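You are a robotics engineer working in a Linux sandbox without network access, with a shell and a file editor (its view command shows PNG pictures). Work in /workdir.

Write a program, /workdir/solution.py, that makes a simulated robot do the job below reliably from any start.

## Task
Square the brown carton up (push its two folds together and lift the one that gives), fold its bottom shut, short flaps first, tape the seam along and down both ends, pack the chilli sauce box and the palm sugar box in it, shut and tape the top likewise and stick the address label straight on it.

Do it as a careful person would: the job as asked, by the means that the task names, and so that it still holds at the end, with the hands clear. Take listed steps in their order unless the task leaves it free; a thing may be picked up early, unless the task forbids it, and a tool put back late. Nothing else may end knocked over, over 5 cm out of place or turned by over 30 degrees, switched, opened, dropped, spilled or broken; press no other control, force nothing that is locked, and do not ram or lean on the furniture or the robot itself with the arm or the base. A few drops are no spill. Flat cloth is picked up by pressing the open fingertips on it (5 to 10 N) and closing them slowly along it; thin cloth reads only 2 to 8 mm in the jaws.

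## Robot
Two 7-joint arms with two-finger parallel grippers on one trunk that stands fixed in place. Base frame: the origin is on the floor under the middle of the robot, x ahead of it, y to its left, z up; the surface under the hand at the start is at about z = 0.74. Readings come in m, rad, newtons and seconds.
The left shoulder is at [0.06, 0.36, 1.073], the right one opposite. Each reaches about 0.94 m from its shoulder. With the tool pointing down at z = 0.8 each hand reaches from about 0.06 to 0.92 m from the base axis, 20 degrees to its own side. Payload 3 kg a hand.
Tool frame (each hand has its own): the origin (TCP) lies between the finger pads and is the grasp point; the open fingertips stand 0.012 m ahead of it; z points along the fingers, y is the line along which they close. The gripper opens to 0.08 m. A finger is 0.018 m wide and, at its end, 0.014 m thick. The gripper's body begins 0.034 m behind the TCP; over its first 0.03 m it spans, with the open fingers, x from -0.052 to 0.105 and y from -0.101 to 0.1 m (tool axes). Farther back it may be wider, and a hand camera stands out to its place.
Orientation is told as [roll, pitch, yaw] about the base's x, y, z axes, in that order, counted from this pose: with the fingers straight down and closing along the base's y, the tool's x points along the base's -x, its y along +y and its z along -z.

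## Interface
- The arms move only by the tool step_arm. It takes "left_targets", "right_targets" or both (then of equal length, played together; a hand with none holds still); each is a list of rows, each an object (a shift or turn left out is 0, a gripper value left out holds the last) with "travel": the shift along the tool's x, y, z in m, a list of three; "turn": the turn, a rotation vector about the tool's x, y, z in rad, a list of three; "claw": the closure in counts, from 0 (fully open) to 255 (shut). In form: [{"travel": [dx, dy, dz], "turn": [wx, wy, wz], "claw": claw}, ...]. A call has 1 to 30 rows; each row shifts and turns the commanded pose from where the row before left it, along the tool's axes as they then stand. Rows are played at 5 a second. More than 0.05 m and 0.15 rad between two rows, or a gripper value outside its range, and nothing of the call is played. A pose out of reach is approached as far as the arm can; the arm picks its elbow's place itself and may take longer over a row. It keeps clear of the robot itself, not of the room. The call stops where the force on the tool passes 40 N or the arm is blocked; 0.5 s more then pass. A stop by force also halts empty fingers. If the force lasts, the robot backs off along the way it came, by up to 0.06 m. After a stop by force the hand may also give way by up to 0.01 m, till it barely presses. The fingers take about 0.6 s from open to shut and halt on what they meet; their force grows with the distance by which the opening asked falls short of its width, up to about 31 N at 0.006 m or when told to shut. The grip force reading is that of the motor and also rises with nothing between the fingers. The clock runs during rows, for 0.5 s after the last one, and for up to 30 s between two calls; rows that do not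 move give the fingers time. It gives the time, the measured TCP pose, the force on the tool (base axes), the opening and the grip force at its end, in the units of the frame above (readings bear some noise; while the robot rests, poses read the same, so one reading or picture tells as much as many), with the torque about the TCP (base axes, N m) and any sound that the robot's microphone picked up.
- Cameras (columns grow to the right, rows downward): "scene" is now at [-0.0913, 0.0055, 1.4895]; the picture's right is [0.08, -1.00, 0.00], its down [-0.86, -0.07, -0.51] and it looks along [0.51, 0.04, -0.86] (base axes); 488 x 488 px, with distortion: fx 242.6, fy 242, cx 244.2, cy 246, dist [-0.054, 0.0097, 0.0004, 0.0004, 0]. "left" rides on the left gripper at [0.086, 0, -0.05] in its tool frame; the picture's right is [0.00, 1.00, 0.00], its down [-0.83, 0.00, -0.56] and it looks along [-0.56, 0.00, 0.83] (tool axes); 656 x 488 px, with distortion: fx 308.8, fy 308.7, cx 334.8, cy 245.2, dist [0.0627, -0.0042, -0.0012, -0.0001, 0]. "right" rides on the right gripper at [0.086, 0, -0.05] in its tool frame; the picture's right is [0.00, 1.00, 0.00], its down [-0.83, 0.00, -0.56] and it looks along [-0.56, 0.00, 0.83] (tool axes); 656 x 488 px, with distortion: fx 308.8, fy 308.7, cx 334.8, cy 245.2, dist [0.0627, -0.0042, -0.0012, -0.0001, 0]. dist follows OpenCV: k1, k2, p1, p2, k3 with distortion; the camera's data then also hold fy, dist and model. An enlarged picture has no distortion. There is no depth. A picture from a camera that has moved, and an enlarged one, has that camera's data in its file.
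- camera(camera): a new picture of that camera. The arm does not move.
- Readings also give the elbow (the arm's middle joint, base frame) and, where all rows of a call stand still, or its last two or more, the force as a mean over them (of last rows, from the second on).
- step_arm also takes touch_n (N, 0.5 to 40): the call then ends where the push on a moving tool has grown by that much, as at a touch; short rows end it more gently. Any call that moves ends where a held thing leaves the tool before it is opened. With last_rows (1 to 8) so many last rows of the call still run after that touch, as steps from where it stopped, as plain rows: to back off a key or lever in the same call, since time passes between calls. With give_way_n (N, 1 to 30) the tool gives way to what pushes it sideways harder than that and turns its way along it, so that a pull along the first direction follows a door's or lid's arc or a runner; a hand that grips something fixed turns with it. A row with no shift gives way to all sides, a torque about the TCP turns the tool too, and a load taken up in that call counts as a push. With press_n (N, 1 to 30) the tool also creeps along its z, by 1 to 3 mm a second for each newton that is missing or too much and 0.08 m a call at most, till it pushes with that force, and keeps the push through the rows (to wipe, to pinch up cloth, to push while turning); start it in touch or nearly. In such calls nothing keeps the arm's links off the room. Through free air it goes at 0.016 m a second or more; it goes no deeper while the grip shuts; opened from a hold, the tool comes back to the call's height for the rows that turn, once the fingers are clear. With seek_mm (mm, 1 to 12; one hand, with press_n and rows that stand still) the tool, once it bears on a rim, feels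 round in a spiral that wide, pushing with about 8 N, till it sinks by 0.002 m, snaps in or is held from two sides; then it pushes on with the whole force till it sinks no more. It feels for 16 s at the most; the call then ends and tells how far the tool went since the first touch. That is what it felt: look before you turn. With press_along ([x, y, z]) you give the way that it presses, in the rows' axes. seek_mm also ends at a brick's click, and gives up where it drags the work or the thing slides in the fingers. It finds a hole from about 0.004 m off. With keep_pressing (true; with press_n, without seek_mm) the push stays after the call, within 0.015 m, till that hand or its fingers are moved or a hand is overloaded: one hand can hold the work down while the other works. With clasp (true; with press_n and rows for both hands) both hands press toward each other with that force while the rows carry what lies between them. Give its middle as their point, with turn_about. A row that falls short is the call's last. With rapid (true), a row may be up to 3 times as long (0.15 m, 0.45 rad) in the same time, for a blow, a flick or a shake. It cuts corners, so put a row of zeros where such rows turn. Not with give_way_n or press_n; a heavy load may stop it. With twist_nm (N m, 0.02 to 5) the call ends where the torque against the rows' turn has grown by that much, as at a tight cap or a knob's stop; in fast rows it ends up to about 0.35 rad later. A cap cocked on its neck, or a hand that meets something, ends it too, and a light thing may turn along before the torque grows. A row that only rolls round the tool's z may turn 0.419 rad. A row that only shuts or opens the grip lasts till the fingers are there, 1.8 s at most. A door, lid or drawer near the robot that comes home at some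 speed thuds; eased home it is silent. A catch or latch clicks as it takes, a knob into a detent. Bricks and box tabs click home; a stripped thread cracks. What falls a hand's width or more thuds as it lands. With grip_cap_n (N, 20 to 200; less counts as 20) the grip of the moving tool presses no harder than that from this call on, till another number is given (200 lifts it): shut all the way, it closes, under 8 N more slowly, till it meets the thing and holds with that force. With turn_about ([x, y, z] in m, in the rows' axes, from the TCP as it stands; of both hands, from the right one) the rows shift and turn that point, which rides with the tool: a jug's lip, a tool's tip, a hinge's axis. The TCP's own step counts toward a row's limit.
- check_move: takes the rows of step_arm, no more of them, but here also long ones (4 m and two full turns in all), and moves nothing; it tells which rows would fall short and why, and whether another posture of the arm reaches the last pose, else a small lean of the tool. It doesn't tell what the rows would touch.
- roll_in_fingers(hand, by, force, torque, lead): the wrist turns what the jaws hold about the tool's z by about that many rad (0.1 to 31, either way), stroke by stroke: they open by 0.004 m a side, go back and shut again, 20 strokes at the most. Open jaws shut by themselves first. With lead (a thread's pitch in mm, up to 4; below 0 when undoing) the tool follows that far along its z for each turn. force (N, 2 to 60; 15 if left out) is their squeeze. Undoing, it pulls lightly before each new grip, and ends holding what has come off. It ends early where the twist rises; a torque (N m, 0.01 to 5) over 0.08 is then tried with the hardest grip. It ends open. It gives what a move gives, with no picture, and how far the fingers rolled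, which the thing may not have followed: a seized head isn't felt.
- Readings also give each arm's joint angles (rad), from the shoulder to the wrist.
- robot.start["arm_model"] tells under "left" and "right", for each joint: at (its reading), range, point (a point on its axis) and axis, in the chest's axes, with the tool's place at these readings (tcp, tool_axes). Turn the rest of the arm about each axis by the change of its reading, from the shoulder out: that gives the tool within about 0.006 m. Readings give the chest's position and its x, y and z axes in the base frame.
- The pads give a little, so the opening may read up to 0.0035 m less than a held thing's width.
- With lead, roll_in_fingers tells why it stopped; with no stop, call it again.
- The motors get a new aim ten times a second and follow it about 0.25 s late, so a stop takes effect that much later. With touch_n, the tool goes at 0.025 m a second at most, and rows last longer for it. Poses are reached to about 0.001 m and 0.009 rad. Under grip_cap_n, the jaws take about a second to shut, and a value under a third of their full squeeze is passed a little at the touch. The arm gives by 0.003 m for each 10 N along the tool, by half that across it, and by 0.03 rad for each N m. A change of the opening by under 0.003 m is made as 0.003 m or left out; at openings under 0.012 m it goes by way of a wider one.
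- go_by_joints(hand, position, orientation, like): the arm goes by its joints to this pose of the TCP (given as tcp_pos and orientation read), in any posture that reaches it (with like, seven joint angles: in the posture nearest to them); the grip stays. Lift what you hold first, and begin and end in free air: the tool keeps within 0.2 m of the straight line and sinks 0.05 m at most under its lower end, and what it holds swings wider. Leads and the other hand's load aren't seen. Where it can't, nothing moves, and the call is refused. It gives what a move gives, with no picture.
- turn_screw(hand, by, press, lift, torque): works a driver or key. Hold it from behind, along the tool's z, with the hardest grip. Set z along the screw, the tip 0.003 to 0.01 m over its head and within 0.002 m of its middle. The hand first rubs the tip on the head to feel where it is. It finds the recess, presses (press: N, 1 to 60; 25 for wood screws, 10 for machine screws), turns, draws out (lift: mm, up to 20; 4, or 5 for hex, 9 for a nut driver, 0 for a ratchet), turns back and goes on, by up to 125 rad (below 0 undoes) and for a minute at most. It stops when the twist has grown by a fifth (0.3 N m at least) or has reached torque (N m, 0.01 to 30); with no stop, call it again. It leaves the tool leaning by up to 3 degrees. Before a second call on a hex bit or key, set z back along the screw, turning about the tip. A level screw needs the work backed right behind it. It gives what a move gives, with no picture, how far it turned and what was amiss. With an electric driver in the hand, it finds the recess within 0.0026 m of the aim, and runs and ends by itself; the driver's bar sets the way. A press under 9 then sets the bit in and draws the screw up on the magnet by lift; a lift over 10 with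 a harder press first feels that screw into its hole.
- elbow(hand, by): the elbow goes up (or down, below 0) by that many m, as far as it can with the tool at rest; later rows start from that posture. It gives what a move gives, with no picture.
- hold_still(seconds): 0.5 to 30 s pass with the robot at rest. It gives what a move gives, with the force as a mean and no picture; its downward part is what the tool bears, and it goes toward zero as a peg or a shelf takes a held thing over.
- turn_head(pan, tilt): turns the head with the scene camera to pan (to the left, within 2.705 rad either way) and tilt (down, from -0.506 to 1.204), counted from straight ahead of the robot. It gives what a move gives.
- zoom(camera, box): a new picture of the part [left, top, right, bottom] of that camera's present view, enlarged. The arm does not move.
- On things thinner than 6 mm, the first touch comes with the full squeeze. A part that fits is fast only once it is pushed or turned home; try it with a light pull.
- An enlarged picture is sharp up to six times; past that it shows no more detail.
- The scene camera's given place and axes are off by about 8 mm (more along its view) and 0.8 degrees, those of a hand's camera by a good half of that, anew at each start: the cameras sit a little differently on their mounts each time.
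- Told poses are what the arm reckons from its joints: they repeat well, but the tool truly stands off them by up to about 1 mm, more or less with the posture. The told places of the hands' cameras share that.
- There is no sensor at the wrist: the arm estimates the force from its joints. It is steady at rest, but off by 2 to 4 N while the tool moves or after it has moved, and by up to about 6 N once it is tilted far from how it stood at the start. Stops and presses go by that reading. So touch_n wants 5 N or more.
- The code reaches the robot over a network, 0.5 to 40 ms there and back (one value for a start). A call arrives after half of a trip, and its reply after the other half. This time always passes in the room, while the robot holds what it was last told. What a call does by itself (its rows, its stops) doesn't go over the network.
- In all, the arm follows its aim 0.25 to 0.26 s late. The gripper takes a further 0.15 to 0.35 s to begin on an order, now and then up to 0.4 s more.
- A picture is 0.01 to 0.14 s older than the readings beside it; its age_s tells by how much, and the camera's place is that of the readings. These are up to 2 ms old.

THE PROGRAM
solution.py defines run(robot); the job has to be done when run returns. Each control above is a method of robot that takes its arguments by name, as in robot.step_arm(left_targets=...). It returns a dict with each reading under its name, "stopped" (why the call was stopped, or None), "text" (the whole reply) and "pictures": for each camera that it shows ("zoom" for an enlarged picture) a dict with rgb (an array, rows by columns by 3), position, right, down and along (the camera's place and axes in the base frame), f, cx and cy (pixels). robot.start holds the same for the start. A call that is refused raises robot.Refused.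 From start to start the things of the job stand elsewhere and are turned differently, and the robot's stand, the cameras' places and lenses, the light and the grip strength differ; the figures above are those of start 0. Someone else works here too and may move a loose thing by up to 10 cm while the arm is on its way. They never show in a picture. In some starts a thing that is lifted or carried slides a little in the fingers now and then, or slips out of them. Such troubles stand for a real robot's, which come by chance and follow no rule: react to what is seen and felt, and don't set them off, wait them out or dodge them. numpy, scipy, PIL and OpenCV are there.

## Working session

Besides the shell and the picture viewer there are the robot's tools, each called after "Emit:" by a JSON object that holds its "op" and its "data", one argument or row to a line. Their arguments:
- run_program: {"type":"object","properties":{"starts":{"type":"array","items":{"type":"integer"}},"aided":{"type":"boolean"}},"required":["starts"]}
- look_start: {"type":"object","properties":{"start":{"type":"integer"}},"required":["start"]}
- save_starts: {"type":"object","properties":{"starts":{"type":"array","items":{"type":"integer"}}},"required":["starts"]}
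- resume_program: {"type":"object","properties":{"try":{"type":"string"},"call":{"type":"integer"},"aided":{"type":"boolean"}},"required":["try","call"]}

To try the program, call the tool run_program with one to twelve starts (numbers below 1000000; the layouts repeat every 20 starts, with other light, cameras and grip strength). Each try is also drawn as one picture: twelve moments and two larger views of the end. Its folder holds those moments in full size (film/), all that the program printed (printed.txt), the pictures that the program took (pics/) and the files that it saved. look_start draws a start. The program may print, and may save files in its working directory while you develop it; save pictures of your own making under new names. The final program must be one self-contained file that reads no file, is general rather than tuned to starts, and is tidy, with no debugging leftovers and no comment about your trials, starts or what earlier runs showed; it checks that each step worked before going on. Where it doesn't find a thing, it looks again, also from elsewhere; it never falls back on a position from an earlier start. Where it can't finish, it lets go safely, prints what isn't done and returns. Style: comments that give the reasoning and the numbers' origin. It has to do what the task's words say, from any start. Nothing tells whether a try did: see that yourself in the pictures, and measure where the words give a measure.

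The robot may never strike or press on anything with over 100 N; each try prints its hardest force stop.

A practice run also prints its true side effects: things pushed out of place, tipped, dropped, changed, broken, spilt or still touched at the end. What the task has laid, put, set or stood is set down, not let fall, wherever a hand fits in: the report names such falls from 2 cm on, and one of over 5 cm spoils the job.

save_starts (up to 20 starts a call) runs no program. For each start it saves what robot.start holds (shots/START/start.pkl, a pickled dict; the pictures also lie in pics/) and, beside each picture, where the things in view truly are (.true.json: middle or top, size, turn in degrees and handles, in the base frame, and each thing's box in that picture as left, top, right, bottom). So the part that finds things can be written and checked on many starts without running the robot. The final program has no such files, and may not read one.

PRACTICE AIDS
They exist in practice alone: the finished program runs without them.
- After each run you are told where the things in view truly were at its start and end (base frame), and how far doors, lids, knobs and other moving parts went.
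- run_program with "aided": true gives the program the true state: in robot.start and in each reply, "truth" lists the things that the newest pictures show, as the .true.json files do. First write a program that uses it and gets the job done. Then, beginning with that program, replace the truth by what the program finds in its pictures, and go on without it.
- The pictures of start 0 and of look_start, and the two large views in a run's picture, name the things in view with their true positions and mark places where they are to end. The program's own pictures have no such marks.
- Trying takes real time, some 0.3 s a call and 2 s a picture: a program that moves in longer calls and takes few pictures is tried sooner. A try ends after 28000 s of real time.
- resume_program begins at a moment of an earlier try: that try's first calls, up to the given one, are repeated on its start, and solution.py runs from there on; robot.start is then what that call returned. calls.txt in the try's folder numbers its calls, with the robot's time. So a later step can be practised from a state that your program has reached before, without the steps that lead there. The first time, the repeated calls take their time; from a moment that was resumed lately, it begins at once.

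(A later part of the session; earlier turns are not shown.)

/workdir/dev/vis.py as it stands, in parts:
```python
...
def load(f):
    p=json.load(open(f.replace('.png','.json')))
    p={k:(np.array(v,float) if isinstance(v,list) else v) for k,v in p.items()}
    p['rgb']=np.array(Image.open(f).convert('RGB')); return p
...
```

```bash
cd /workdir; ls; ls dev; cat dev/base.py; cat dev/e1.py
```

```text
dev
pics
runs
shots
solution.py
start0
base.py
e1.py
e2.py
e3.py
kin.py
mont.py
sq.py
sq17.py
vis.py
import numpy as np, cv2
from scipy.spatial.transform import Rotation as Rot
R0=np.diag([-1.,1.,-1.])
X,Y,Z=np.eye(3)
rad=np.radians
def rpy2R(o): return Rot.from_euler('xyz',o).as_matrix()@R0
def R2rpy(R): return Rot.from_matrix(R@R0.T).as_euler('xyz')
def rot(axis,deg): return Rot.from_rotvec(np.array(axis,float)/np.linalg.norm(axis)*rad(deg)).as_matrix()
def unit(v): return np.array(v,float)/np.linalg.norm(v)
def tool(z,x):
    z=unit(z); x=unit(np.array(x,float)-z*(z@x)); return np.c_[x,np.cross(z,x),z]
def down(yaw): return rot(Z,yaw)@R0
class B:
    def __init__(s,robot):
        s.r=robot; s.last=robot.start; s.cmd={}
        for h in('left','right'): s.sync(h)
    def meas(s,h): return (np.array(s.last[h+'_tcp_pos']),rpy2R(s.last[h+'_orientation']))
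    def sync(s,h): s.cmd[h]=s.meas(h)
    def force(s,h): return np.array(s.last[h+'_contact_force'])
    def move(s,left=None,right=None,v=0.04,w=0.14,**k):
        """left/right: list of (p,R[,claw]) of equal length"""
        ways={h:(x if isinstance(x,list) else [x]) for h,x in(('left',left),('right',right)) if x is not None}
        rows={h:[] for h in ways}; poses={h:[] for h in ways}; cur={h:s.cmd[h] for h in ways}
        for i in range(len(next(iter(ways.values())))):
            n=1;seg={}
            for h in ways:
                p,R=ways[h][i][:2]; p=cur[h][0] if p is None else np.array(p,float); R=cur[h][1] if R is None else R
                d=p-cur[h][0]; rv=Rot.from_matrix(cur[h][1].T@R).as_rotvec(); seg[h]=(d,rv,p,R)
                n=max(n,int(np.ceil(max(np.linalg.norm(d)/v,np.linalg.norm(rv)/w)-1e-6)))
            for h,(d,rv,p,R) in seg.items():
                for j in range(n):
                    Ri=cur[h][1]@Rot.from_rotvec(rv*j/n).as_matrix()
                    row={'travel':(Ri.T@d/n).tolist(),'turn':(rv/n).tolist()}
                    if len(ways[h][i])>2 and j==0: row['claw']=int(ways[h][i][2])
                    rows[h].append(row); poses[h].append((cur[h][0]+d*(j+1)/n,Ri@Rot.from_rotvec(rv/n).as_matrix()))
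                cur[h]=(p,R)
        N=len(next(iter(rows.values())))
        for i in range(0,N,30):
            s.last=s.r.step_arm(**{h+'_targets':rows[h][i:i+30] for h in ways},**k)
            for h in ways:
                s.cmd[h]=poses[h][min(i+30,N)-1]
                e=s.meas(h)[0]-s.cmd[h][0]; a=Rot.from_matrix(s.meas(h)[1].T@s.cmd[h][1]).magnitude()
                f=np.linalg.norm(s.force(h))
                if 'press_n' in k or 'give_way_n' in k: s.sync(h)
                elif np.linalg.norm(e)>0.004+0.0006*f or a>0.04+0.004*f:
                    print('OFF',h,np.round(e,4),round(a,3),s.last['text'].split('head pan')[1].split('\n',1)[1:])
                    s.sync(h)
            if s.last['stopped']:
                print('STOP',s.last['stopped'])
                for h in ways: s.sync(h)
                return False
        return True
    def go(s,h,p=None,R=None,claw=None,**k):
        return s.move(**{h:(p,R) if claw is None else (p,R,claw)},**k)
    def by(s,h,d,**k): return s.go(h,s.cmd[h][0]+d,**k)
    def grip(s,h,claw,**k):
        s.last=s.r.step_arm(**{h+'_targets':[{'claw':int(claw)}]},**k); return s.last[h+'_width']
    def show(s,tag='',hands=('left','right')):
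        print(tag,'t%.0f'%s.last['t'],*[f"{h[0]}: {np.round(s.last[h+'_tcp_pos'],3)} F{s.last[h+'_contact_force']} w{s.last[h+'_width']}" for h in hands])
    def snap(s,P=None,half=70,cam='scene',name=None):
        if P is None: r=s.r.camera(camera=cam); pic=r['pictures'][cam]
        else:
            if cam=='scene' and getattr(s,'sc',None) is not None: base=s.sc
            else:
                base=s.r.camera(camera=cam)['pictures'][cam]
                if cam=='scene': s.sc=base
            u,v=project(base,P)[0]; H,W=base['rgb'].shape[:2]
            u=np.clip(u,half,W-half); v=np.clip(v,half,H-half)
            r=s.r.zoom(camera=cam,box=[int(u-half),int(v-half),int(u+half),int(v+half)]); pic=r['pictures']['zoom']
        s.truth={t['name']:t for t in r.get('truth',[])}
        return pic
    def angles(s):
        return ' '.join('%s=%.0f'%(''.join(w[:2] for w in n.split()[2:]),t['now']) for n,t in sorted(s.truth.items()) if 'now' in t and 'carton' in n)
CAM_P=np.array([0.086,0,-0.05]); CAM_A=np.array([-0.56,0,0.83])/np.hypot(.56,.83); CAM_D=np.array([-0.83,0,-0.56])/np.hypot(.56,.83)
def look_pose(target,direction,dist,right):
    a=np.array(direction,float);a/=np.linalg.norm(a)
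    r=np.array(right,float); r-=a*(r@a); r/=np.linalg.norm(r)
    d=np.cross(a,r)
    R=np.c_[r,d,a]@np.c_[[0,1,0],CAM_D,CAM_A].T
    return np.array(target)-a*dist-R@CAM_P,R
def project(pic,P):
    d=np.atleast_2d(P)-pic['position']
    x,y,z=d@pic['right'],d@pic['down'],d@pic['along']
    x=x/z;y=y/z
    k=pic['dist'] if 'dist' in pic else [0]*5
    r2=x*x+y*y; f=1+k[0]*r2+k[1]*r2*r2+k[4]*r2**3
    xd=x*f+2*k[2]*x*y+k[3]*(r2+2*x*x); yd=y*f+k[2]*(r2+2*y*y)+2*k[3]*x*y
    return np.c_[pic['f']*xd+pic['cx'],pic.get('fy',pic['f'])*yd+pic['cy']]
C=np.array([0.568,-0.043,0.74]); yaw0=8   # start 1
W=np.array([0.57,-0.10,0.74])
H0=C-0.1185*rot(Z,yaw0)[:,1]; H1=W+0.0835*Y
CORNER=np.array([-0.009,0,0.012])
def leaning(s,y,g): return tool(-(np.cos(rad(g))*Z+np.sin(rad(g))*s*y),s*np.cos(rad(g))*y-np.sin(rad(g))*Z)
def poses(psi,phi,over,gl,gr,k,deep=0):
    y=rot(Z,yaw0*(1-k))[:,1]
    H=H0+k*(H1-H0)+0.002*Z
    L=H+0.237*(np.cos(rad(phi))*y+np.sin(rad(phi))*Z); R=H+0.167*(-np.cos(rad(psi))*y+np.sin(rad(psi))*Z)
    d=unit(L-R); out=[]
    for P,s,g in((L,1,gl),(R,-1,gr)):
        Rt=leaning(s,y,g); K=P+s*d*(0.002-over/2)
        if s>0: K=K-deep*unit(L-H)
        else: K=K-0.004*Z*min(1,psi/10)
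        out.append((K-Rt@CORNER,Rt))
    return out
def peek(b,tag='',P=None):
    b.snap(W+0.1*Z if P is None else P,70); T=b.truth
    print(tag,b.angles(),*[(n.split()[-2],T[n]['centre']) for n in('brown carton','brown carton back wall') if n in T],T.get('brown carton',{}).get('yaw'))
def square(b):
    b.r.turn_head(pan=-0.2,tilt=0.8)
    l,r=poses(2,0,-0.016,-10,-3,0)
    up=lambda q,h:(np.r_[q[0][:2],h],q[1],60)
    b.move(up(l,0.95),up(r,0.95))
    b.move(up(l,0.775),up(r,0.775))
    b.move(up(l,0.754),up(r,0.753),v=0.005)
    l,r=poses(2,0,0.014,-10,-3,0)
    b.move(up(l,0.754),up(r,0.753),v=0.003); b.show()
    for a in [(0,5,.014,-10,-3,0,0),(0,15,.012,-5,0,0,.002),(0,30,.008,5,0,0.0,.003),(10,40,.002,20,5,0.3,.004),(20,50,-.001,35,15,0.65,.005),(35,60,-.003,50,30,1,.006),(52,70,-.003,60,45,1,.006),(68,77,-.003,65,55,1,.006),(50,70,-.004,65,45,1,.008),(30,68,-.006,65,30,1,.008),(15,75,-.008,70,28,1,.008),(6,84,-.008,80,30,1,.01)]:
        l,r=poses(*a); r[0][2]=max(r[0][2],0.753)
        if not b.move(l,r,v=0.01): break
        b.show(a[:2])
        if a[1]>55: peek(b)
    g=0.085+0.012+0.002
    def at(s,z,lean):
        R=leaning(s,Y,lean); return (W+s*0.087*Y+(z-0.74)*Z-R@CORNER,R)
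    pr=W+0.15*Z-g*Y; pl=W+0.15*Z+g*Y
    b.move(right=[at(-1,0.80,45),at(-1,0.86,60),at(-1,0.92,90),(pr,tool(Y,-X),0)],v=0.015); b.show(); peek(b,'right in')
    b.move([at(1,0.96,90),(pl,tool(-Y,-X),0)],v=0.01); peek(b,'left in')
    b.move((pl-0.006*Y,None),(pr+0.006*Y,None),v=0.003); b.show('clasp'); peek(b)
```

```bash
cd /workdir; cat dev/e2.py; cat dev/e3.py; cat dev/vis.py; cat dev/kin.py; cat dev/mont.py
```

```text
def flap_way(hinge,inw,R,angs,r=0.06,side=1,ys=(-.014,.014)):
    """side=1: finger on the outer face; -1: on the inner face; R may be a function of the angle"""
    out=[]
    for a in angs:
        rr=r
        if isinstance(a,tuple): a,rr=a
        Ra=R(a) if callable(R) else R
        corners=np.array([[x,y,0.012] for x in(-.009,.009) for y in ys])@Ra.T
        d=np.cos(rad(a))*Z+np.sin(rad(a))*inw; n=side*(np.sin(rad(a))*Z-np.cos(rad(a))*inw)
        w=np.exp(-(corners@n-(corners@n).min())/0.001); k=(corners*w[:,None]).sum(0)/w.sum()
        out.append((hinge+rr*d+0.002*n-k,Ra))
    return out
def pk(b,tag='',P=None):
    b.snap(np.array([0.55,-0.1,0.92]) if P is None else P,60); T=b.truth
    s=' '.join('%s=%.0f'%(''.join(w[:2] for w in n.split()[2:4]),t['now']) for n,t in sorted(T.items()) if 'now' in t and 'carton' in n and (abs(t['now'])>2.5) and 'back wall' not in n and 'right wall' not in n)
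    print(tag,s,T.get('brown carton',{}).get('centre'),T.get('brown carton',{}).get('yaw'))
def leaning(s,y,g): return tool(-(np.cos(rad(g))*Z+np.sin(rad(g))*s*y),s*np.cos(rad(g))*y-np.sin(rad(g))*Z)
def edge_way(hinge,inw,R,angs,L=0.086,press=0.002,pt=(0,0,0.012)):
    return [(hinge+L*(np.cos(rad(a))*Z+np.sin(rad(a))*inw)+(-press+0.002*np.sin(rad(a)))*Z-R@pt,R) for a in angs]
def spread(b,c,to=-80):
    Rl,Rr=leaning(1,Y,15),leaning(-1,Y,15)
    A=[10,0,-20,-40,-60,to]
    wl=flap_way(c+0.087*Y,-Y,Rl,A,side=-1); wr=flap_way(c-0.087*Y,Y,Rr,A,side=-1)
    b.move((c+0.2*Y+0.15*Z,Rl,255),(c-0.2*Y+0.15*Z,Rr,255))
    b.move([(wl[0][0]+0.06*Z,Rl),wl[0]],[(wr[0][0]+0.06*Z,Rr),wr[0]]); b.move(wl,wr,v=0.01)
    b.move([wl[-2],wl[-3],(wl[-3][0]+0.1*Z,None)],[wr[-2],wr[-3],(wr[-3][0]+0.1*Z,None)],v=0.02)
def shorts(b,c):
    b.go('right',c-0.3*Y+0.12*Z,leaning(-1,Y,60),0)
    R=down(-90)
    for s in(-1,1):
        hinge=c+s*0.122*X-0.004*Z
        w=edge_way(hinge,-s*X,R,[0,10,20,30,45,60,75,90,104,90,75,60,50])
        b.move([(w[0][0]+0.04*Z,R),(w[0][0]+0.01*Z,R)]); b.move(w[0],v=0.003); b.show('edge',['left'])
        b.move(w[1:],v=0.008); b.by('left',0.07*Z,v=0.02); pk(b,'pre')
    R=rot(Y,-23)@down(-90)
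    p=c+0.032*X+0.025*Y-0.002*Z; p[2]-=(R@[0,0.02,0.012])[2]
    b.move([(p+0.11*Z,R,128),(p+0.06*Z,R)])
    b.move((p+0.03*Z,R),v=0.006); pk(b,'half')
    b.move((p,R),v=0.006); b.show('flat',['left']); pk(b,90)

def face_way(hinge,inw,steps,xs=(-.009,.009),ys=(-.014,.014)):
    out=[]
    for a,r,R in steps:
        corners=np.array([[x,y,0.012] for x in xs for y in ys])@R.T
        d=np.cos(rad(a))*Z+np.sin(rad(a))*inw; n=np.sin(rad(a))*Z-np.cos(rad(a))*inw
        out.append((hinge+(r-corners.mean(0)@d)*d+(0.002-(corners@n).min())*n,R))
    return out
def longs(b,c):
    L=lambda g:leaning(-1,Y,g)
    h=c-0.087*Y+0.04*X
    w=face_way(h,Y,[(-50,.072,L(60)),(-30,.072,L(60)),(0,.066,L(60)),(20,.059,L(60)),(45,.052,L(60))])
    b.move(right=(w[0][0]-0.04*Y,w[0][1]))
    b.move(right=w,v=0.008); b.show(45); pk(b)
    b.by('left',0.12*Z+0.02*Y,v=0.02); pk(b,'left up')
    b.go('left',c-0.075*X+0.14*Z+0.15*Y,rot(Y,-10)@down(0),64)
    w=face_way(h,Y,[(60,.05,L(55)),(75,.048,L(50)),(90,.047,L(45))])
    b.move(right=w,v=0.008); b.show(90); pk(b)
    R=rot(Y,-10)@down(0); h=c+0.087*Y-0.075*X
    K=[h+0.088*(np.cos(rad(a))*Z-np.sin(rad(a))*Y)+0.002*Y-0.008*Z for a in(-50,-38,-20,0)]
    K+=[h+r*(np.cos(rad(a))*Z-np.sin(rad(a))*Y)+0.002*(np.cos(rad(a))*Y+np.sin(rad(a))*Z) for a,r in((20,.072),(45,.064),(70,.059),(90,.057))]
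    w=[(k-R@[0,0.03,0.012]+0.0015*Z,R) for k in K]
    b.move([(w[0][0]+0.05*Z,R),w[0]],v=0.02)
    b.move(w[1:4],v=0.008); b.show(0); pk(b)
    b.move(w[4:],v=0.008); b.show(90); pk(b)
    b.by('right',0.08*Z-0.08*Y,v=0.02); b.show(); pk(b,'right off')
G=np.array([0.695,-0.485,0.769]); GY=22
GRIP=np.array([-0.042,-0.017,0]); ROLLER=np.array([0.1415,-0.0495,0])
def gun_R(beta): return rot(Y,-beta)@tool(Y,Z)
def in_tool(p): d=p-GRIP; return np.array([-d[0],d[1],-d[2]])
def gun_pose(P,beta): R=gun_R(beta); return (P-R@in_tool(ROLLER),R)
def gk(b,tag='',P=None,half=70):
    p,R=b.meas('right')
    b.snap(p+R@in_tool(np.array([0.05,0,0])) if P is None else P,half); T=b.truth
    g=T.get('red tape gun'); s=''
    if g: 
        s='gun centre in tool %s (nominal %s)'%(np.round(R.T@(g['centre']-p),3),np.round(in_tool(np.zeros(3)),3))
        if 'handles' in g: s+=' handle %s'%np.round(R.T@(g['handles'][0]-p),3)
    print(tag,s,'F',b.last['right_contact_force'],'T',b.last['right_ft_torque'],'w',b.last['right_width'],b.last['right_finger_force'],[n for n in T if 'tape' in n and n!='red tape gun'])
def take_gun(b):
    p=G+rot(Z,GY)@GRIP; R=down(GY)
    b.go('right',np.r_[p[:2],1.0],R,64)
    b.go('right',p+0.05*Z); b.go('right',p,v=0.015)
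    b.grip('right',255); b.r.hold_still(seconds=0.5); gk(b,'gripped')
    b.by('right',0.04*Z,v=0.005); gk(b,'lifted')
    b.last=b.r.hold_still(seconds=3); gk(b,'held')
    b.by('right',0.2*Z,v=0.02); gk(b,'high')
def pivot_way(G,yaw,end):
    """lying -> upright, far end on the table until 55 deg"""
    r0=G+rot(Z,yaw)@ROLLER; out=[]
    tip=in_tool(ROLLER+np.array([0.012,0,-0.029]))
    for k in np.linspace(0,1,10)[1:]:
        pitch=90*k; R=rot(Z,yaw+(-90-yaw)*min(1,1.25*k))@rot(Y,pitch)@down(0)
        P=r0+(end-r0)*k; p=P-R@in_tool(ROLLER)
        p[2]=0.741+max(0,pitch-55)/35*0.04-(R@tip)[2]; out.append((p,R))
    return out
def take_gun2(b):
    p=G+rot(Z,GY)@GRIP; R=down(GY)
    b.go('right',np.r_[p[:2],1.0],R,64)
    b.go('right',p+0.05*Z); b.go('right',p,v=0.015)
    b.grip('right',255); gk(b,'gripped')
    ok=b.move(right=pivot_way(G,GY,np.array([0.68,-0.42,0.78])),v=0.03); gk(b,'up')
    return ok
def F(b,h='right'): return np.round(b.force(h),1)
def st(b,tag):
    b.last=b.r.hold_still(seconds=0.5)
    p,R=b.meas('right'); P=p+R@in_tool(ROLLER)
    print(tag,np.round(P,4),'F',F(b),b.last['right_width'],*[l for l in b.last['text'].split('head pan')[1].split('\n')[1:] if 'stops so far' not in l])
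def where(b,z):
    pk(b,'where'); T=b.truth; t=T['brown carton']; Q=rot(Z,(t['yaw']+90)%180-90)
    c=np.array(t['centre'])-0.087*Q@Y; c[2]=z; return c,Q
def look(b,c):
    b.by('left',0.04*Z,v=0.01)
    b.by('left',0.15*Y+0.03*Z)
    b.go('left',*look_pose(c+0.12*X,[-0.4,-1,-0.5],0.25,[1,0,0]),claw=0); b.snap(cam='left'); b.snap(c+0.10*X-0.02*Z,100,'left')
import numpy as np, cv2, json, sys
from PIL import Image
sys.path.insert(0,'/workdir/dev')
from base import project
def load(f):
    p=json.load(open(f.replace('.png','.json')))
    p={k:(np.array(v,float) if isinstance(v,list) else v) for k,v in p.items()}
    p['rgb']=np.array(Image.open(f).convert('RGB')); return p
def rect(pic,O,U,V,ur,vr,res=0.0005,grid=0.01):
    """image: columns = u, rows = -v"""
    us=np.arange(ur[0],ur[1],res); vs=np.arange(vr[1],vr[0],-res)
    uu,vv=np.meshgrid(us,vs)
    P=np.array(O)+uu.reshape(-1,1)*np.array(U)+vv.reshape(-1,1)*np.array(V)
    px=project(pic,P).astype(np.float32).reshape(*uu.shape,2)
    im=cv2.remap(pic['rgb'],px[...,0],px[...,1],cv2.INTER_CUBIC)
    if grid:
        ov=im.copy()
        for g in np.arange(np.ceil(ur[0]/grid)*grid,ur[1],grid):
            c=int(round((g-ur[0])/res)); cv2.line(ov,(c,0),(c,im.shape[0]),(0,255,255),1)
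        for g in np.arange(np.ceil(vr[0]/grid)*grid,vr[1],grid):
            c=int(round((vr[1]-g)/res)); cv2.line(ov,(0,c),(im.shape[1],c),(0,255,255),1)
        im=cv2.addWeighted(im,.75,ov,.25,0)
        for g in np.arange(np.ceil(ur[0]/grid)*grid,ur[1],grid):
            c=int(round((g-ur[0])/res)); cv2.putText(im,'%d'%round(g*1000),(c-10,12),0,.35,(255,255,0))
        for g in np.arange(np.ceil(vr[0]/grid)*grid,vr[1],grid):
            c=int(round((vr[1]-g)/res)); cv2.putText(im,'%d'%round(g*1000),(0,c+4),0,.35,(255,255,0))
    return im
def ray(pic,uv):
    K=np.array([[pic['f'],0,pic['cx']],[0,pic.get('fy',pic['f']),pic['cy']],[0,0,1]])
    x,y=cv2.undistortPoints(np.array([[uv]],float),K,np.array(pic['dist'] if 'dist' in pic else [0.]*5))[0,0]
    d=pic['right']*x+pic['down']*y+pic['along']; return d/np.linalg.norm(d)
def onz(pic,uv,z):
    d=ray(pic,uv); return pic['position']+d*(z-pic['position'][2])/d[2]
def tri(*obs):
    A=np.zeros((3,3));b=np.zeros(3)
    for pic,uv in obs:
        d=ray(pic,uv);M=np.eye(3)-np.outer(d,d);A+=M;b+=M@pic['position']
    return np.linalg.solve(A,b)
def save(ims,out='/tmp/m.png',axis=0):
    if axis==0:
        w=max(i.shape[1] for i in ims); ims=[np.pad(i,((0,4),(0,w-i.shape[1]),(0,0))) for i in ims]
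    else:
        h=max(i.shape[0] for i in ims); ims=[np.pad(i,((0,h-i.shape[0]),(0,4),(0,0))) for i in ims]
    Image.fromarray(np.concatenate(ims,axis)).save(out)
import numpy as np, pickle, sys
sys.path.insert(0,'/workdir/dev')
from base import *
class Arm:
    def __init__(s,m,chest=np.array([0,0,1.073])):
        s.q0=np.array(m['at']); s.lim=np.array(m['range']); s.pt=np.array(m['point'])+chest
        s.ax=np.array([unit(a) for a in m['axis']]); s.tcp=np.array(m['tcp'])+chest; s.R=np.array(m['tool_axes']).T
        u,_,v=np.linalg.svd(s.R); s.R=u@v
    def fk(s,q):
        R=np.eye(3);t=np.zeros(3);P=[];A=[]
        Rs=Rot.from_rotvec(s.ax*(q-s.q0)[:,None]).as_matrix()
        for i in range(7):
            P.append(R@s.pt[i]+t);A.append(R@s.ax[i])
            t=t+R@(s.pt[i]-Rs[i]@s.pt[i]);R=R@Rs[i]
        return R@s.tcp+t,R@s.R,np.array(P),np.array(A)
    def ik(s,p,R,q,it=30,null=0.1):
        q=q.copy(); mid=s.lim.mean(1); half=(s.lim[:,1]-s.lim[:,0])/2
        for k in range(it):
            p0,Ra,P,A=s.fk(q)
            e=np.r_[p-p0,0.3*Rot.from_matrix(R@Ra.T).as_rotvec()]
            J=np.r_[np.cross(A,p0-P).T,0.3*A.T]
            Ji=J.T@np.linalg.inv(J@J.T+1e-4*np.eye(6))
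            u=(q-mid)/half
            g=-null*u**5/half*(k<it-6)*3
            dq=Ji@e+(np.eye(7)-Ji@J)@g
            q=np.clip(q+dq*min(1,0.3/max(1e-9,np.abs(dq).max())),s.lim[:,0],s.lim[:,1])
            if k>8 and np.linalg.norm(e)<1e-4 and np.abs(dq).max()<2e-3: break
        p0,Ra,P,A=s.fk(q)
        return q,np.linalg.norm(p-p0)+0.3*Rot.from_matrix(R@Ra.T).magnitude()
    def margin(s,q): return np.minimum(q-s.lim[:,0],s.lim[:,1]-q)
    def path(s,way,q=None,verbose=False):
        q=s.q0.copy() if q is None else q; p0,Ra,_,_=s.fk(q); worst=0; mm=np.ones(7)*9; out=[]
        for p,R in [w[:2] for w in way]:
            rv=Rot.from_matrix(Ra.T@R).as_rotvec(); n=int(max(np.linalg.norm(p-p0)/0.06,np.linalg.norm(rv)/0.25))+1; w=0
            for j in range(1,n+1):
                q,e=s.ik(p0+(p-p0)*j/n,Ra@Rot.from_rotvec(rv*j/n).as_matrix(),q); w=max(w,e); mm=np.minimum(mm,s.margin(q))
            p0,Ra=p,R; out.append((w,q.copy())); worst=max(worst,w)
            if verbose: print('  p',np.round(p,3),'err %.3f'%w,'q',np.round(q,2),'elbow',np.round(s.fk(q)[2][3],2))
        return worst,mm,out
D=pickle.load(open('/workdir/shots/4/start.pkl','rb'))
ARM={h:Arm(D['arm_model'][h]) for h in('left','right')}
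import sys
from PIL import Image, ImageDraw
def mont(files,out='/tmp/m.png',cols=3,w=520):
    ims=[Image.open(f).convert('RGB') for f in files]
    ims=[i.resize((w,int(i.height*w/i.width)),Image.LANCZOS) for i in ims]
    h=max(i.height for i in ims); rows=(len(ims)+cols-1)//cols
    W=Image.new('RGB',(w*min(cols,len(ims)),h*rows))
    for k,i in enumerate(ims):
        ImageDraw.Draw(i).text((3,3),files[k].split('/')[-1],fill=(255,0,255))
        W.paste(i,((k%cols)*w,(k//cols)*h))
    W.save(out)
if __name__=='__main__':
    mont(sys.argv[3:],cols=int(sys.argv[1]),w=int(sys.argv[2]))
```

View /workdir/start0/pics/000_scene.png

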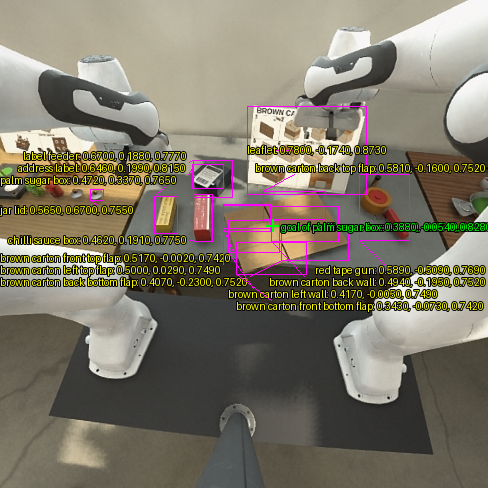

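```bash
cd /workdir; ls shots/1/pics; python3 - <<'E'
import json,glob
T={}
for f in glob.glob('shots/1/pics/*.true.json'):
    d=json.load(open(f))
    print(f,type(d))
    for t in (d if isinstance(d,list) else d.get('things',[])):
        T[t['name']]=t
for n,t in T.items(): print({k:v for k,v in t.items() if k not in('box',)})
E
ls runs | tail -8
```

```text
000_left.json
000_left.png
000_left.true.json
000_right.json
000_right.png
000_right.true.json
000_scene.json
000_scene.png
000_scene.true.json
shots/1/pics/000_scene.true.json <class 'dict'>
shots/1/pics/000_right.true.json <class 'dict'>
shots/1/pics/000_left.true.json <class 'dict'>
{'name': 'brown carton', 'centre': [0.568, -0.043, 0.742], 'size': [0.24, 0.101, 0.004], 'yaw': -82.0, 'tilt': 0, 'foot_top_z': [0.74, 0.743]}
{'name': 'chilli sauce box', 'centre': [0.486, 0.154, 0.775], 'size': [0.165, 0.055, 0.07], 'yaw': 1.0, 'tilt': 0, 'foot_top_z': [0.74, 0.81]}
{'name': 'brown carton inside', 'top': [0.524, -0.049, 0.828], 'size': [0.228, 0.158], 'yaw': -82.0}
{'name': 'palm sugar box', 'centre': [0.529, 0.325, 0.765], 'size': [0.14, 0.052, 0.05], 'yaw': 56.0, 'tilt': 0, 'foot_top_z': [0.74, 0.79]}
{'name': 'address label', 'centre': [0.673, 0.227, 0.815], 'size': [0.076, 0.114, 0.0], 'yaw': -98.0, 'tilt': 0, 'foot_top_z': [0.814, 0.816]}
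{'name': 'brown carton back bottom flap', 'centre': [0.499, -0.224, 0.752], 'handles': [[0.47, -0.267, 0.752]], 'moves': 'turns', 'axis': [0.14, -0.99, 0.0], 'pivot': [0.542, -0.218, 0.752], 'now': 0.0, 'shut_open': [90.0, 0.0]}
{'name': 'brown carton back wall', 'centre': [0.592, -0.211, 0.752], 'moves': 'turns', 'axis': [-0.99, -0.14, 0.0], 'pivot': [0.609, -0.33, 0.75], 'now': 178.0, 'shut_open': [90.0, 0.0]}
{'name': 'brown carton back top flap', 'centre': [0.685, -0.198, 0.752], 'handles': [[0.72, -0.193, 0.752]], 'moves': 'turns', 'axis': [-0.14, 0.99, 0.0], 'pivot': [0.642, -0.204, 0.752], 'now': 0.0, 'shut_open': [90.0, 0.0]}
{'name': 'brown carton front bottom flap', 'centre': [0.476, -0.056, 0.742], 'handles': [[0.436, -0.022, 0.742]], 'moves': 'turns', 'axis': [-0.14, 0.99, 0.0], 'pivot': [0.518, -0.05, 0.742], 'now': 0.0, 'shut_open': [90.0, 0.0]}
{'name': 'brown carton left bottom flap', 'centre': [0.474, -0.02, 0.749], 'handles': [[0.444, -0.052, 0.75]], 'moves': 'turns', 'axis': [0.14, -0.99, 0.03], 'pivot': [0.517, -0.014, 0.749], 'now': 0.0, 'shut_open': [90.0, 0.0]}
{'name': 'brown carton left wall', 'centre': [0.564, -0.008, 0.749], 'moves': 'turns', 'axis': [-0.99, -0.14, 0.0], 'pivot': [0.575, -0.092, 0.75], 'now': 2.0, 'shut_open': [90.0, 0.0]}
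{'name': 'brown carton front top flap', 'centre': [0.661, -0.029, 0.742], 'handles': [[0.696, -0.025, 0.742]], 'moves': 'turns', 'axis': [0.14, -0.99, 0.0], 'pivot': [0.619, -0.035, 0.742], 'now': 0.0, 'shut_open': [90.0, 0.0]}
{'name': 'brown carton left top flap', 'centre': [0.653, 0.005, 0.749], 'handles': [[0.687, 0.01, 0.749]], 'moves': 'turns', 'axis': [-0.14, 0.99, -0.03], 'pivot': [0.61, -0.001, 0.749], 'now': 0.0, 'shut_open': [90.0, 0.0]}
{'name': 'label feeder', 'centre': [0.699, 0.223, 0.777], 'size': [0.12, 0.118, 0.075], 'yaw': -98.0, 'tilt': 0, 'foot_top_z': [0.74, 0.815]}
{'name': 'leaflet', 'centre': [0.899, -0.094, 0.873], 'size': [0.42, 0.193, 0.265], 'yaw': -103.0, 'tilt': 0, 'foot_top_z': [0.74, 1.005]}
{'name': 'red tape gun', 'centre': [0.695, -0.485, 0.769], 'size': [0.307, 0.125, 0.058], 'yaw': 22.0, 'tilt': 0, 'foot_top_z': [0.74, 0.798], 'handles': [[0.615, -0.537, 0.769]]}
029_start5
029_start6
030_start21
031_start21
032_start21
033_start21
034_start21
035_start21
```

```bash
cd /workdir; tail -n 45 solution.py; for r in 030 035; do echo == $r; tail -n 22 runs/${r}_start21/printed.txt | cut -c1-200; done; grep -h OFF runs/*/printed.txt | head -5 | cut -c1-400; ls runs/030_start21; tail -3 runs/030_start21/calls.txt | cut -c1-200
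```

```text
    r0=G+rot(Z,yaw)@ROLLER; out=[]
    tip=in_tool(ROLLER+np.array([0.012,0,-0.029]))
    for k in np.linspace(0,1,10)[1:]:
        pitch=90*k; R=rot(Z,yaw+(-90-yaw)*min(1,1.25*k))@rot(Y,pitch)@down(0)
        P=r0+(end-r0)*k; p=P-R@in_tool(ROLLER)
        p[2]=0.741+max(0,pitch-55)/35*0.04-(R@tip)[2]; out.append((p,R))
    return out
def take_gun2(b):
    p=G+rot(Z,GY)@GRIP; R=down(GY)
    b.go('right',np.r_[p[:2],1.0],R,64)
    b.go('right',p+0.05*Z); b.go('right',p,v=0.015)
    b.grip('right',255); gk(b,'gripped')
    ok=b.move(right=pivot_way(G,GY,np.array([0.68,-0.42,0.78])),v=0.03); gk(b,'up')
    return ok
def F(b,h='right'): return np.round(b.force(h),1)
def st(b,tag):
    b.last=b.r.hold_still(seconds=0.5)
    p,R=b.meas('right'); P=p+R@in_tool(ROLLER)
    print(tag,np.round(P,4),'F',F(b),b.last['right_width'],*[l for l in b.last['text'].split('head pan')[1].split('\n')[1:] if 'stops so far' not in l])
def where(b,z):
    pk(b,'where'); T=b.truth; t=T['brown carton']; Q=rot(Z,(t['yaw']+90)%180-90)
    c=np.array(t['centre'])-0.087*Q@Y; c[2]=z; return c,Q
def look(b,c):
    b.by('left',0.04*Z,v=0.01)
    b.by('left',0.15*Y+0.03*Z)
    b.go('left',*look_pose(c+0.12*X,[-0.4,-1,-0.5],0.25,[1,0,0]),claw=0); b.snap(cam='left'); b.snap(c+0.10*X-0.02*Z,100,'left')
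def run(robot):
    b=B(robot)
    c=np.array([0.5365,-0.0895,0.931]); Q=rot(Z,3); e=Q@X
    def gp(x,z,beta):
        R=Q@gun_R(beta); return (c+x*e+z*Z-R@in_tool(ROLLER),R)
    def seq(L,v=0.004):
        for a in L:
            ok=b.go('right',*gp(*a),v=v,w=0.06); st(b,a)
    b.go('right',*gp(0.145,-0.045,-35),v=0.01); st(b,'free')
    seq([(0.129,-0.045,-35)],0.002)
    seq([(0.129,-0.025,-35),(0.129,-0.005,-35),(0.136,0.008,-30),(0.132,0.02,-15),(0.112,0.018,0),(0.11,0.008,0),(0.06,0.008,5)])
    b.by('left',0.04*Z,v=0.01); b.by('left',0.2*Y+0.03*Z)
    b.go('left',*look_pose(c-0.12*X,[-0.1,-1,-0.25],0.3,[1,0,0]),claw=0)
    seq([(0.0,0.008,20),(-0.06,0.008,40),(-0.11,0.008,55)]); pk(b); b.snap(cam='left')
    seq([(-0.122,0.008,55),(-0.131,0.003,58),(-0.135,-0.006,60)]); pk(b); b.snap(cam='left')
    seq([(-0.133,-0.03,60),(-0.131,-0.055,60)]); pk(b); b.snap(cam='left')
    for be in(50,42,35,28):
        seq([(-0.131,-0.058,be)]); pk(b); b.snap(c-0.124*X-0.04*Z,90,'left')
    seq([(-0.16,-0.06,35)]); b.snap(cam='left'); pk(b)
== 030
up gun centre in tool [-0.043  0.017 -0.   ] (nominal [-0.042  0.017 -0.   ]) handle [ 0.051  0.    -0.002] F [0.3, -5.3, -4.5] T [0.19, 0.47, 0.02] w 0.0221 23.0 []
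where babo=90 frbo=90 lebo=90 lewa=88 ribo=90 [0.536, -0.002, 0.876] -177.0
free roller [ 0.6907 -0.0813  0.8748] F [ 1.6 -5.5 -4.7] T [0.22 0.55 0.3 ] L [ 0.7 -0.5  9. ] ['stops so far: 1, the hardest at 40 N']
0.14 roller [ 0.6807 -0.0814  0.8745] F [ 0.8 -4.6 -4.9] T [0.23 0.52 0.23] L [ 0.7 -0.3  9.2] ['stops so far: 1, the hardest at 40 N']
0.137 roller [ 0.6776 -0.0812  0.8744] F [ 0.9 -5.2 -5.3] T [0.36 0.37 0.18] L [ 0.7 -0.4  9.1] ['stops so far: 1, the hardest at 40 N']
0.135 roller [ 0.6753 -0.0817  0.8751] F [ 0.7 -5.2 -5.5] T [0.32 0.55 0.03] L [ 0.7 -0.3  9.3] ['stops so far: 1, the hardest at 40 N']
0.133 roller [ 0.6738 -0.0817  0.8749] F [ 1.  -4.8 -5.3] T [ 0.34  0.63 -0.02] L [ 0.5 -0.4  9.2] ['stops so far: 1, the hardest at 40 N']
0.131 roller [ 0.6734 -0.0819  0.8747] F [ 2.8 -4.6 -5.4] T [ 0.37  0.43 -0.03] L [ 0.5 -0.4  9.3] ['stops so far: 1, the hardest at 40 N']
wall gun centre in tool [-0.042  0.017 -0.   ] (nominal [-0.042  0.017 -0.   ]) handle [ 0.052  0.    -0.002] F [2.8, -4.6, -5.4] T [0.37, 0.43, -0.03] w 0.0221 22.8 []
-0.045 roller [ 0.6733 -0.0821  0.8848] F [ 2.1 -5.3 -6.8] T [ 0.44  0.44 -0.03] L [ 0.5 -0.3  9.2] ['stops so far: 1, the hardest at 40 N']
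-0.03 roller [ 0.6727 -0.0822  0.8997] F [ 1.7 -5.4 -6.1] T [0.23 0.58 0.06] L [ 0.6 -0.4  9.3] ['stops so far: 1, the hardest at 40 N']
-0.015 roller [ 0.673  -0.0821  0.9148] F [ 1.4 -4.4 -6.1] T [ 0.29  0.32 -0.18] L [ 0.6 -0.3  9.3] ['stops so far: 1, the hardest at 40 N']
0 roller [ 0.6729 -0.0821  0.9302] F [-0.4 -5.6 -5.7] T [ 0.34  0.48 -0.26] L [ 0.6 -0.4  9.3] ['stops so far: 1, the hardest at 40 N']
up gun centre in tool [-0.043  0.017  0.   ] (nominal [-0.042  0.017 -0.   ]) handle [ 0.051 -0.    -0.002] F [-0.4, -5.6, -5.7] T [0.34, 0.48, -0.26] w 0.0221 23.0 []
30 roller [ 0.6724 -0.0812  0.9345] F [ 1.3 -5.9 -4.9] T [ 0.31  0.34 -0.15] L [ 0.7 -0.6  9.3] ['stops so far: 1, the hardest at 40 N']
60 roller [ 0.6687 -0.0815  0.9376] F [ 1.4 -4.9 -5. ] T [0.27 0.54 0.22] L [ 0.7 -0.5  9.3] ['stops so far: 1, the hardest at 40 N']
90 roller [ 0.6645 -0.0823  0.939 ] F [ 0.7 -5.2 -6.2] T [0.59 0.75 0.01] L [ 0.8 -0.5  9.2] ['stops so far: 1, the hardest at 40 N']
0.11 roller [ 0.6526 -0.0827  0.9406] F [ 3.  -4.   2.1] T [0.41 0.38 0.16] L [ 1.2 -0.8  8.3] ['stops so far: 1, the hardest at 40 N']
0.09 roller [ 0.6315 -0.0839  0.9408] F [ 2.2 -4.8  2.3] T [0.28 0.4  0.17] L [ 1.2 -0.6  8.5] ['stops so far: 1, the hardest at 40 N']
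0.07 roller [ 0.6117 -0.085   0.9408] F [ 2.2 -5.   1.7] T [0.31 0.3  0.05] L [ 1.  -0.5  8.5] ['stops so far: 1, the hardest at 40 N']
top gun centre in tool [-0.042  0.017 -0.001] (nominal [-0.042  0.017 -0.   ]) handle [ 0.052  0.    -0.002] F [2.2, -5.0, 1.7] T [0.31, 0.3, 0.05] w 0.0221 22.5 []
{'name': 'red tape gun', 'centre': [0.636, -0.084, 1.089], 'size': [0.307, 0.125, 0.058], 'yaw': 9.0, 'tilt': 91, 'foot_top_z': [0.926, 1.251], 'handles': [[0.603, -0.087, 1.178]]}
== 035
(-0.122, 0.008, 55) [ 0.4315 -0.0932  0.9418] F [ 0.8 -5.9 -1.8] 0.0221
OFF right [0.031  0.0039 0.0143] 0.049 ['stops so far: 1, the hardest at 40 N']
(-0.131, 0.003, 58) [ 0.4305 -0.0927  0.9417] F [ 0.  -6.  -1.1] 0.0221
OFF right [0.0389 0.0051 0.0261] 0.07 ['stops so far: 1, the hardest at 40 N']
(-0.135, -0.006, 60) [ 0.4318 -0.0911  0.9414] F [ 0.9 -6.1  0. ] 0.0221
 babo=90 frbo=90 lebo=90 lewa=88 ribo=90 [0.536, -0.003, 0.876] -177.0
OFF right [0.0365 0.0049 0.0472] 0.06 ['stops so far: 1, the hardest at 40 N']
(-0.133, -0.03, 60) [ 0.4327 -0.0904  0.9399] F [ 0.4 -5.8  1.6] 0.0221
OFF right [0.0331 0.0054 0.0682] 0.059 ['stops so far: 1, the hardest at 40 N']
(-0.131, -0.055, 60) [ 0.4314 -0.0894  0.936 ] F [ 0.  -5.5  1.9] 0.0226
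 babo=90 frbo=90 lebo=90 lewa=88 ribo=90 [0.536, -0.003, 0.876] -177.0
OFF right [0.0098 0.004  0.0375] 0.095 ['heard: rip\nstops so far: 1, the hardest at 40 N']
(-0.131, -0.058, 50) [ 0.4283 -0.0895  0.9223] F [-0.4 -4.7  1.9] 0.0245
 babo=90 frbo=90 lebo=90 lewa=88 ribo=90 [0.536, -0.003, 0.876] -177.0
(-0.131, -0.058, 42) [ 0.4119 -0.0976  0.8785] F [ 0.3 -6.4  7.9] 0.0336
 babo=90 frbo=90 lebo=90 lewa=88 ribo=90 [0.536, -0.003, 0.876] -177.0
(-0.131, -0.058, 35) [ 0.414  -0.0956  0.8788] F [-0.4 -7.6 10.1] 0.0353
 babo=90 frbo=90 lebo=90 lewa=88 ribo=90 [0.536, -0.002, 0.876] -177.0
(-0.131, -0.058, 28) [ 0.4149 -0.0944  0.8785] F [-1.5 -5.8 13.4] 0.0377
 babo=90 frbo=90 lebo=90 lewa=88 ribo=90 [0.536, -0.002, 0.876] -177.0
(-0.16, -0.06, 35) [ 0.378  -0.0978  0.8719] F [ 0.  -4.6  3.4] 0.0379
 babo=90 frbo=90 lebo=90 lewa=88 ribo=90 [0.536, -0.002, 0.876] -177.0
OFF right [ 0.0002 -0.0057  0.0003] 0.007
OFF right [ 0.0019 -0.0087  0.0045] 0.01
OFF right [ 0.0041 -0.0188 -0.0084] 0.007
OFF left [-0.0007 -0.0075 -0.0031] 0.013 []
OFF right [-0.0009  0.0103 -0.0024] 0.013 []
calls.txt
film
film.png
pics
printed.txt
solution.py
115 165.3 s hold_still
116 165.3 s zoom
117 165.3 s camera
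```

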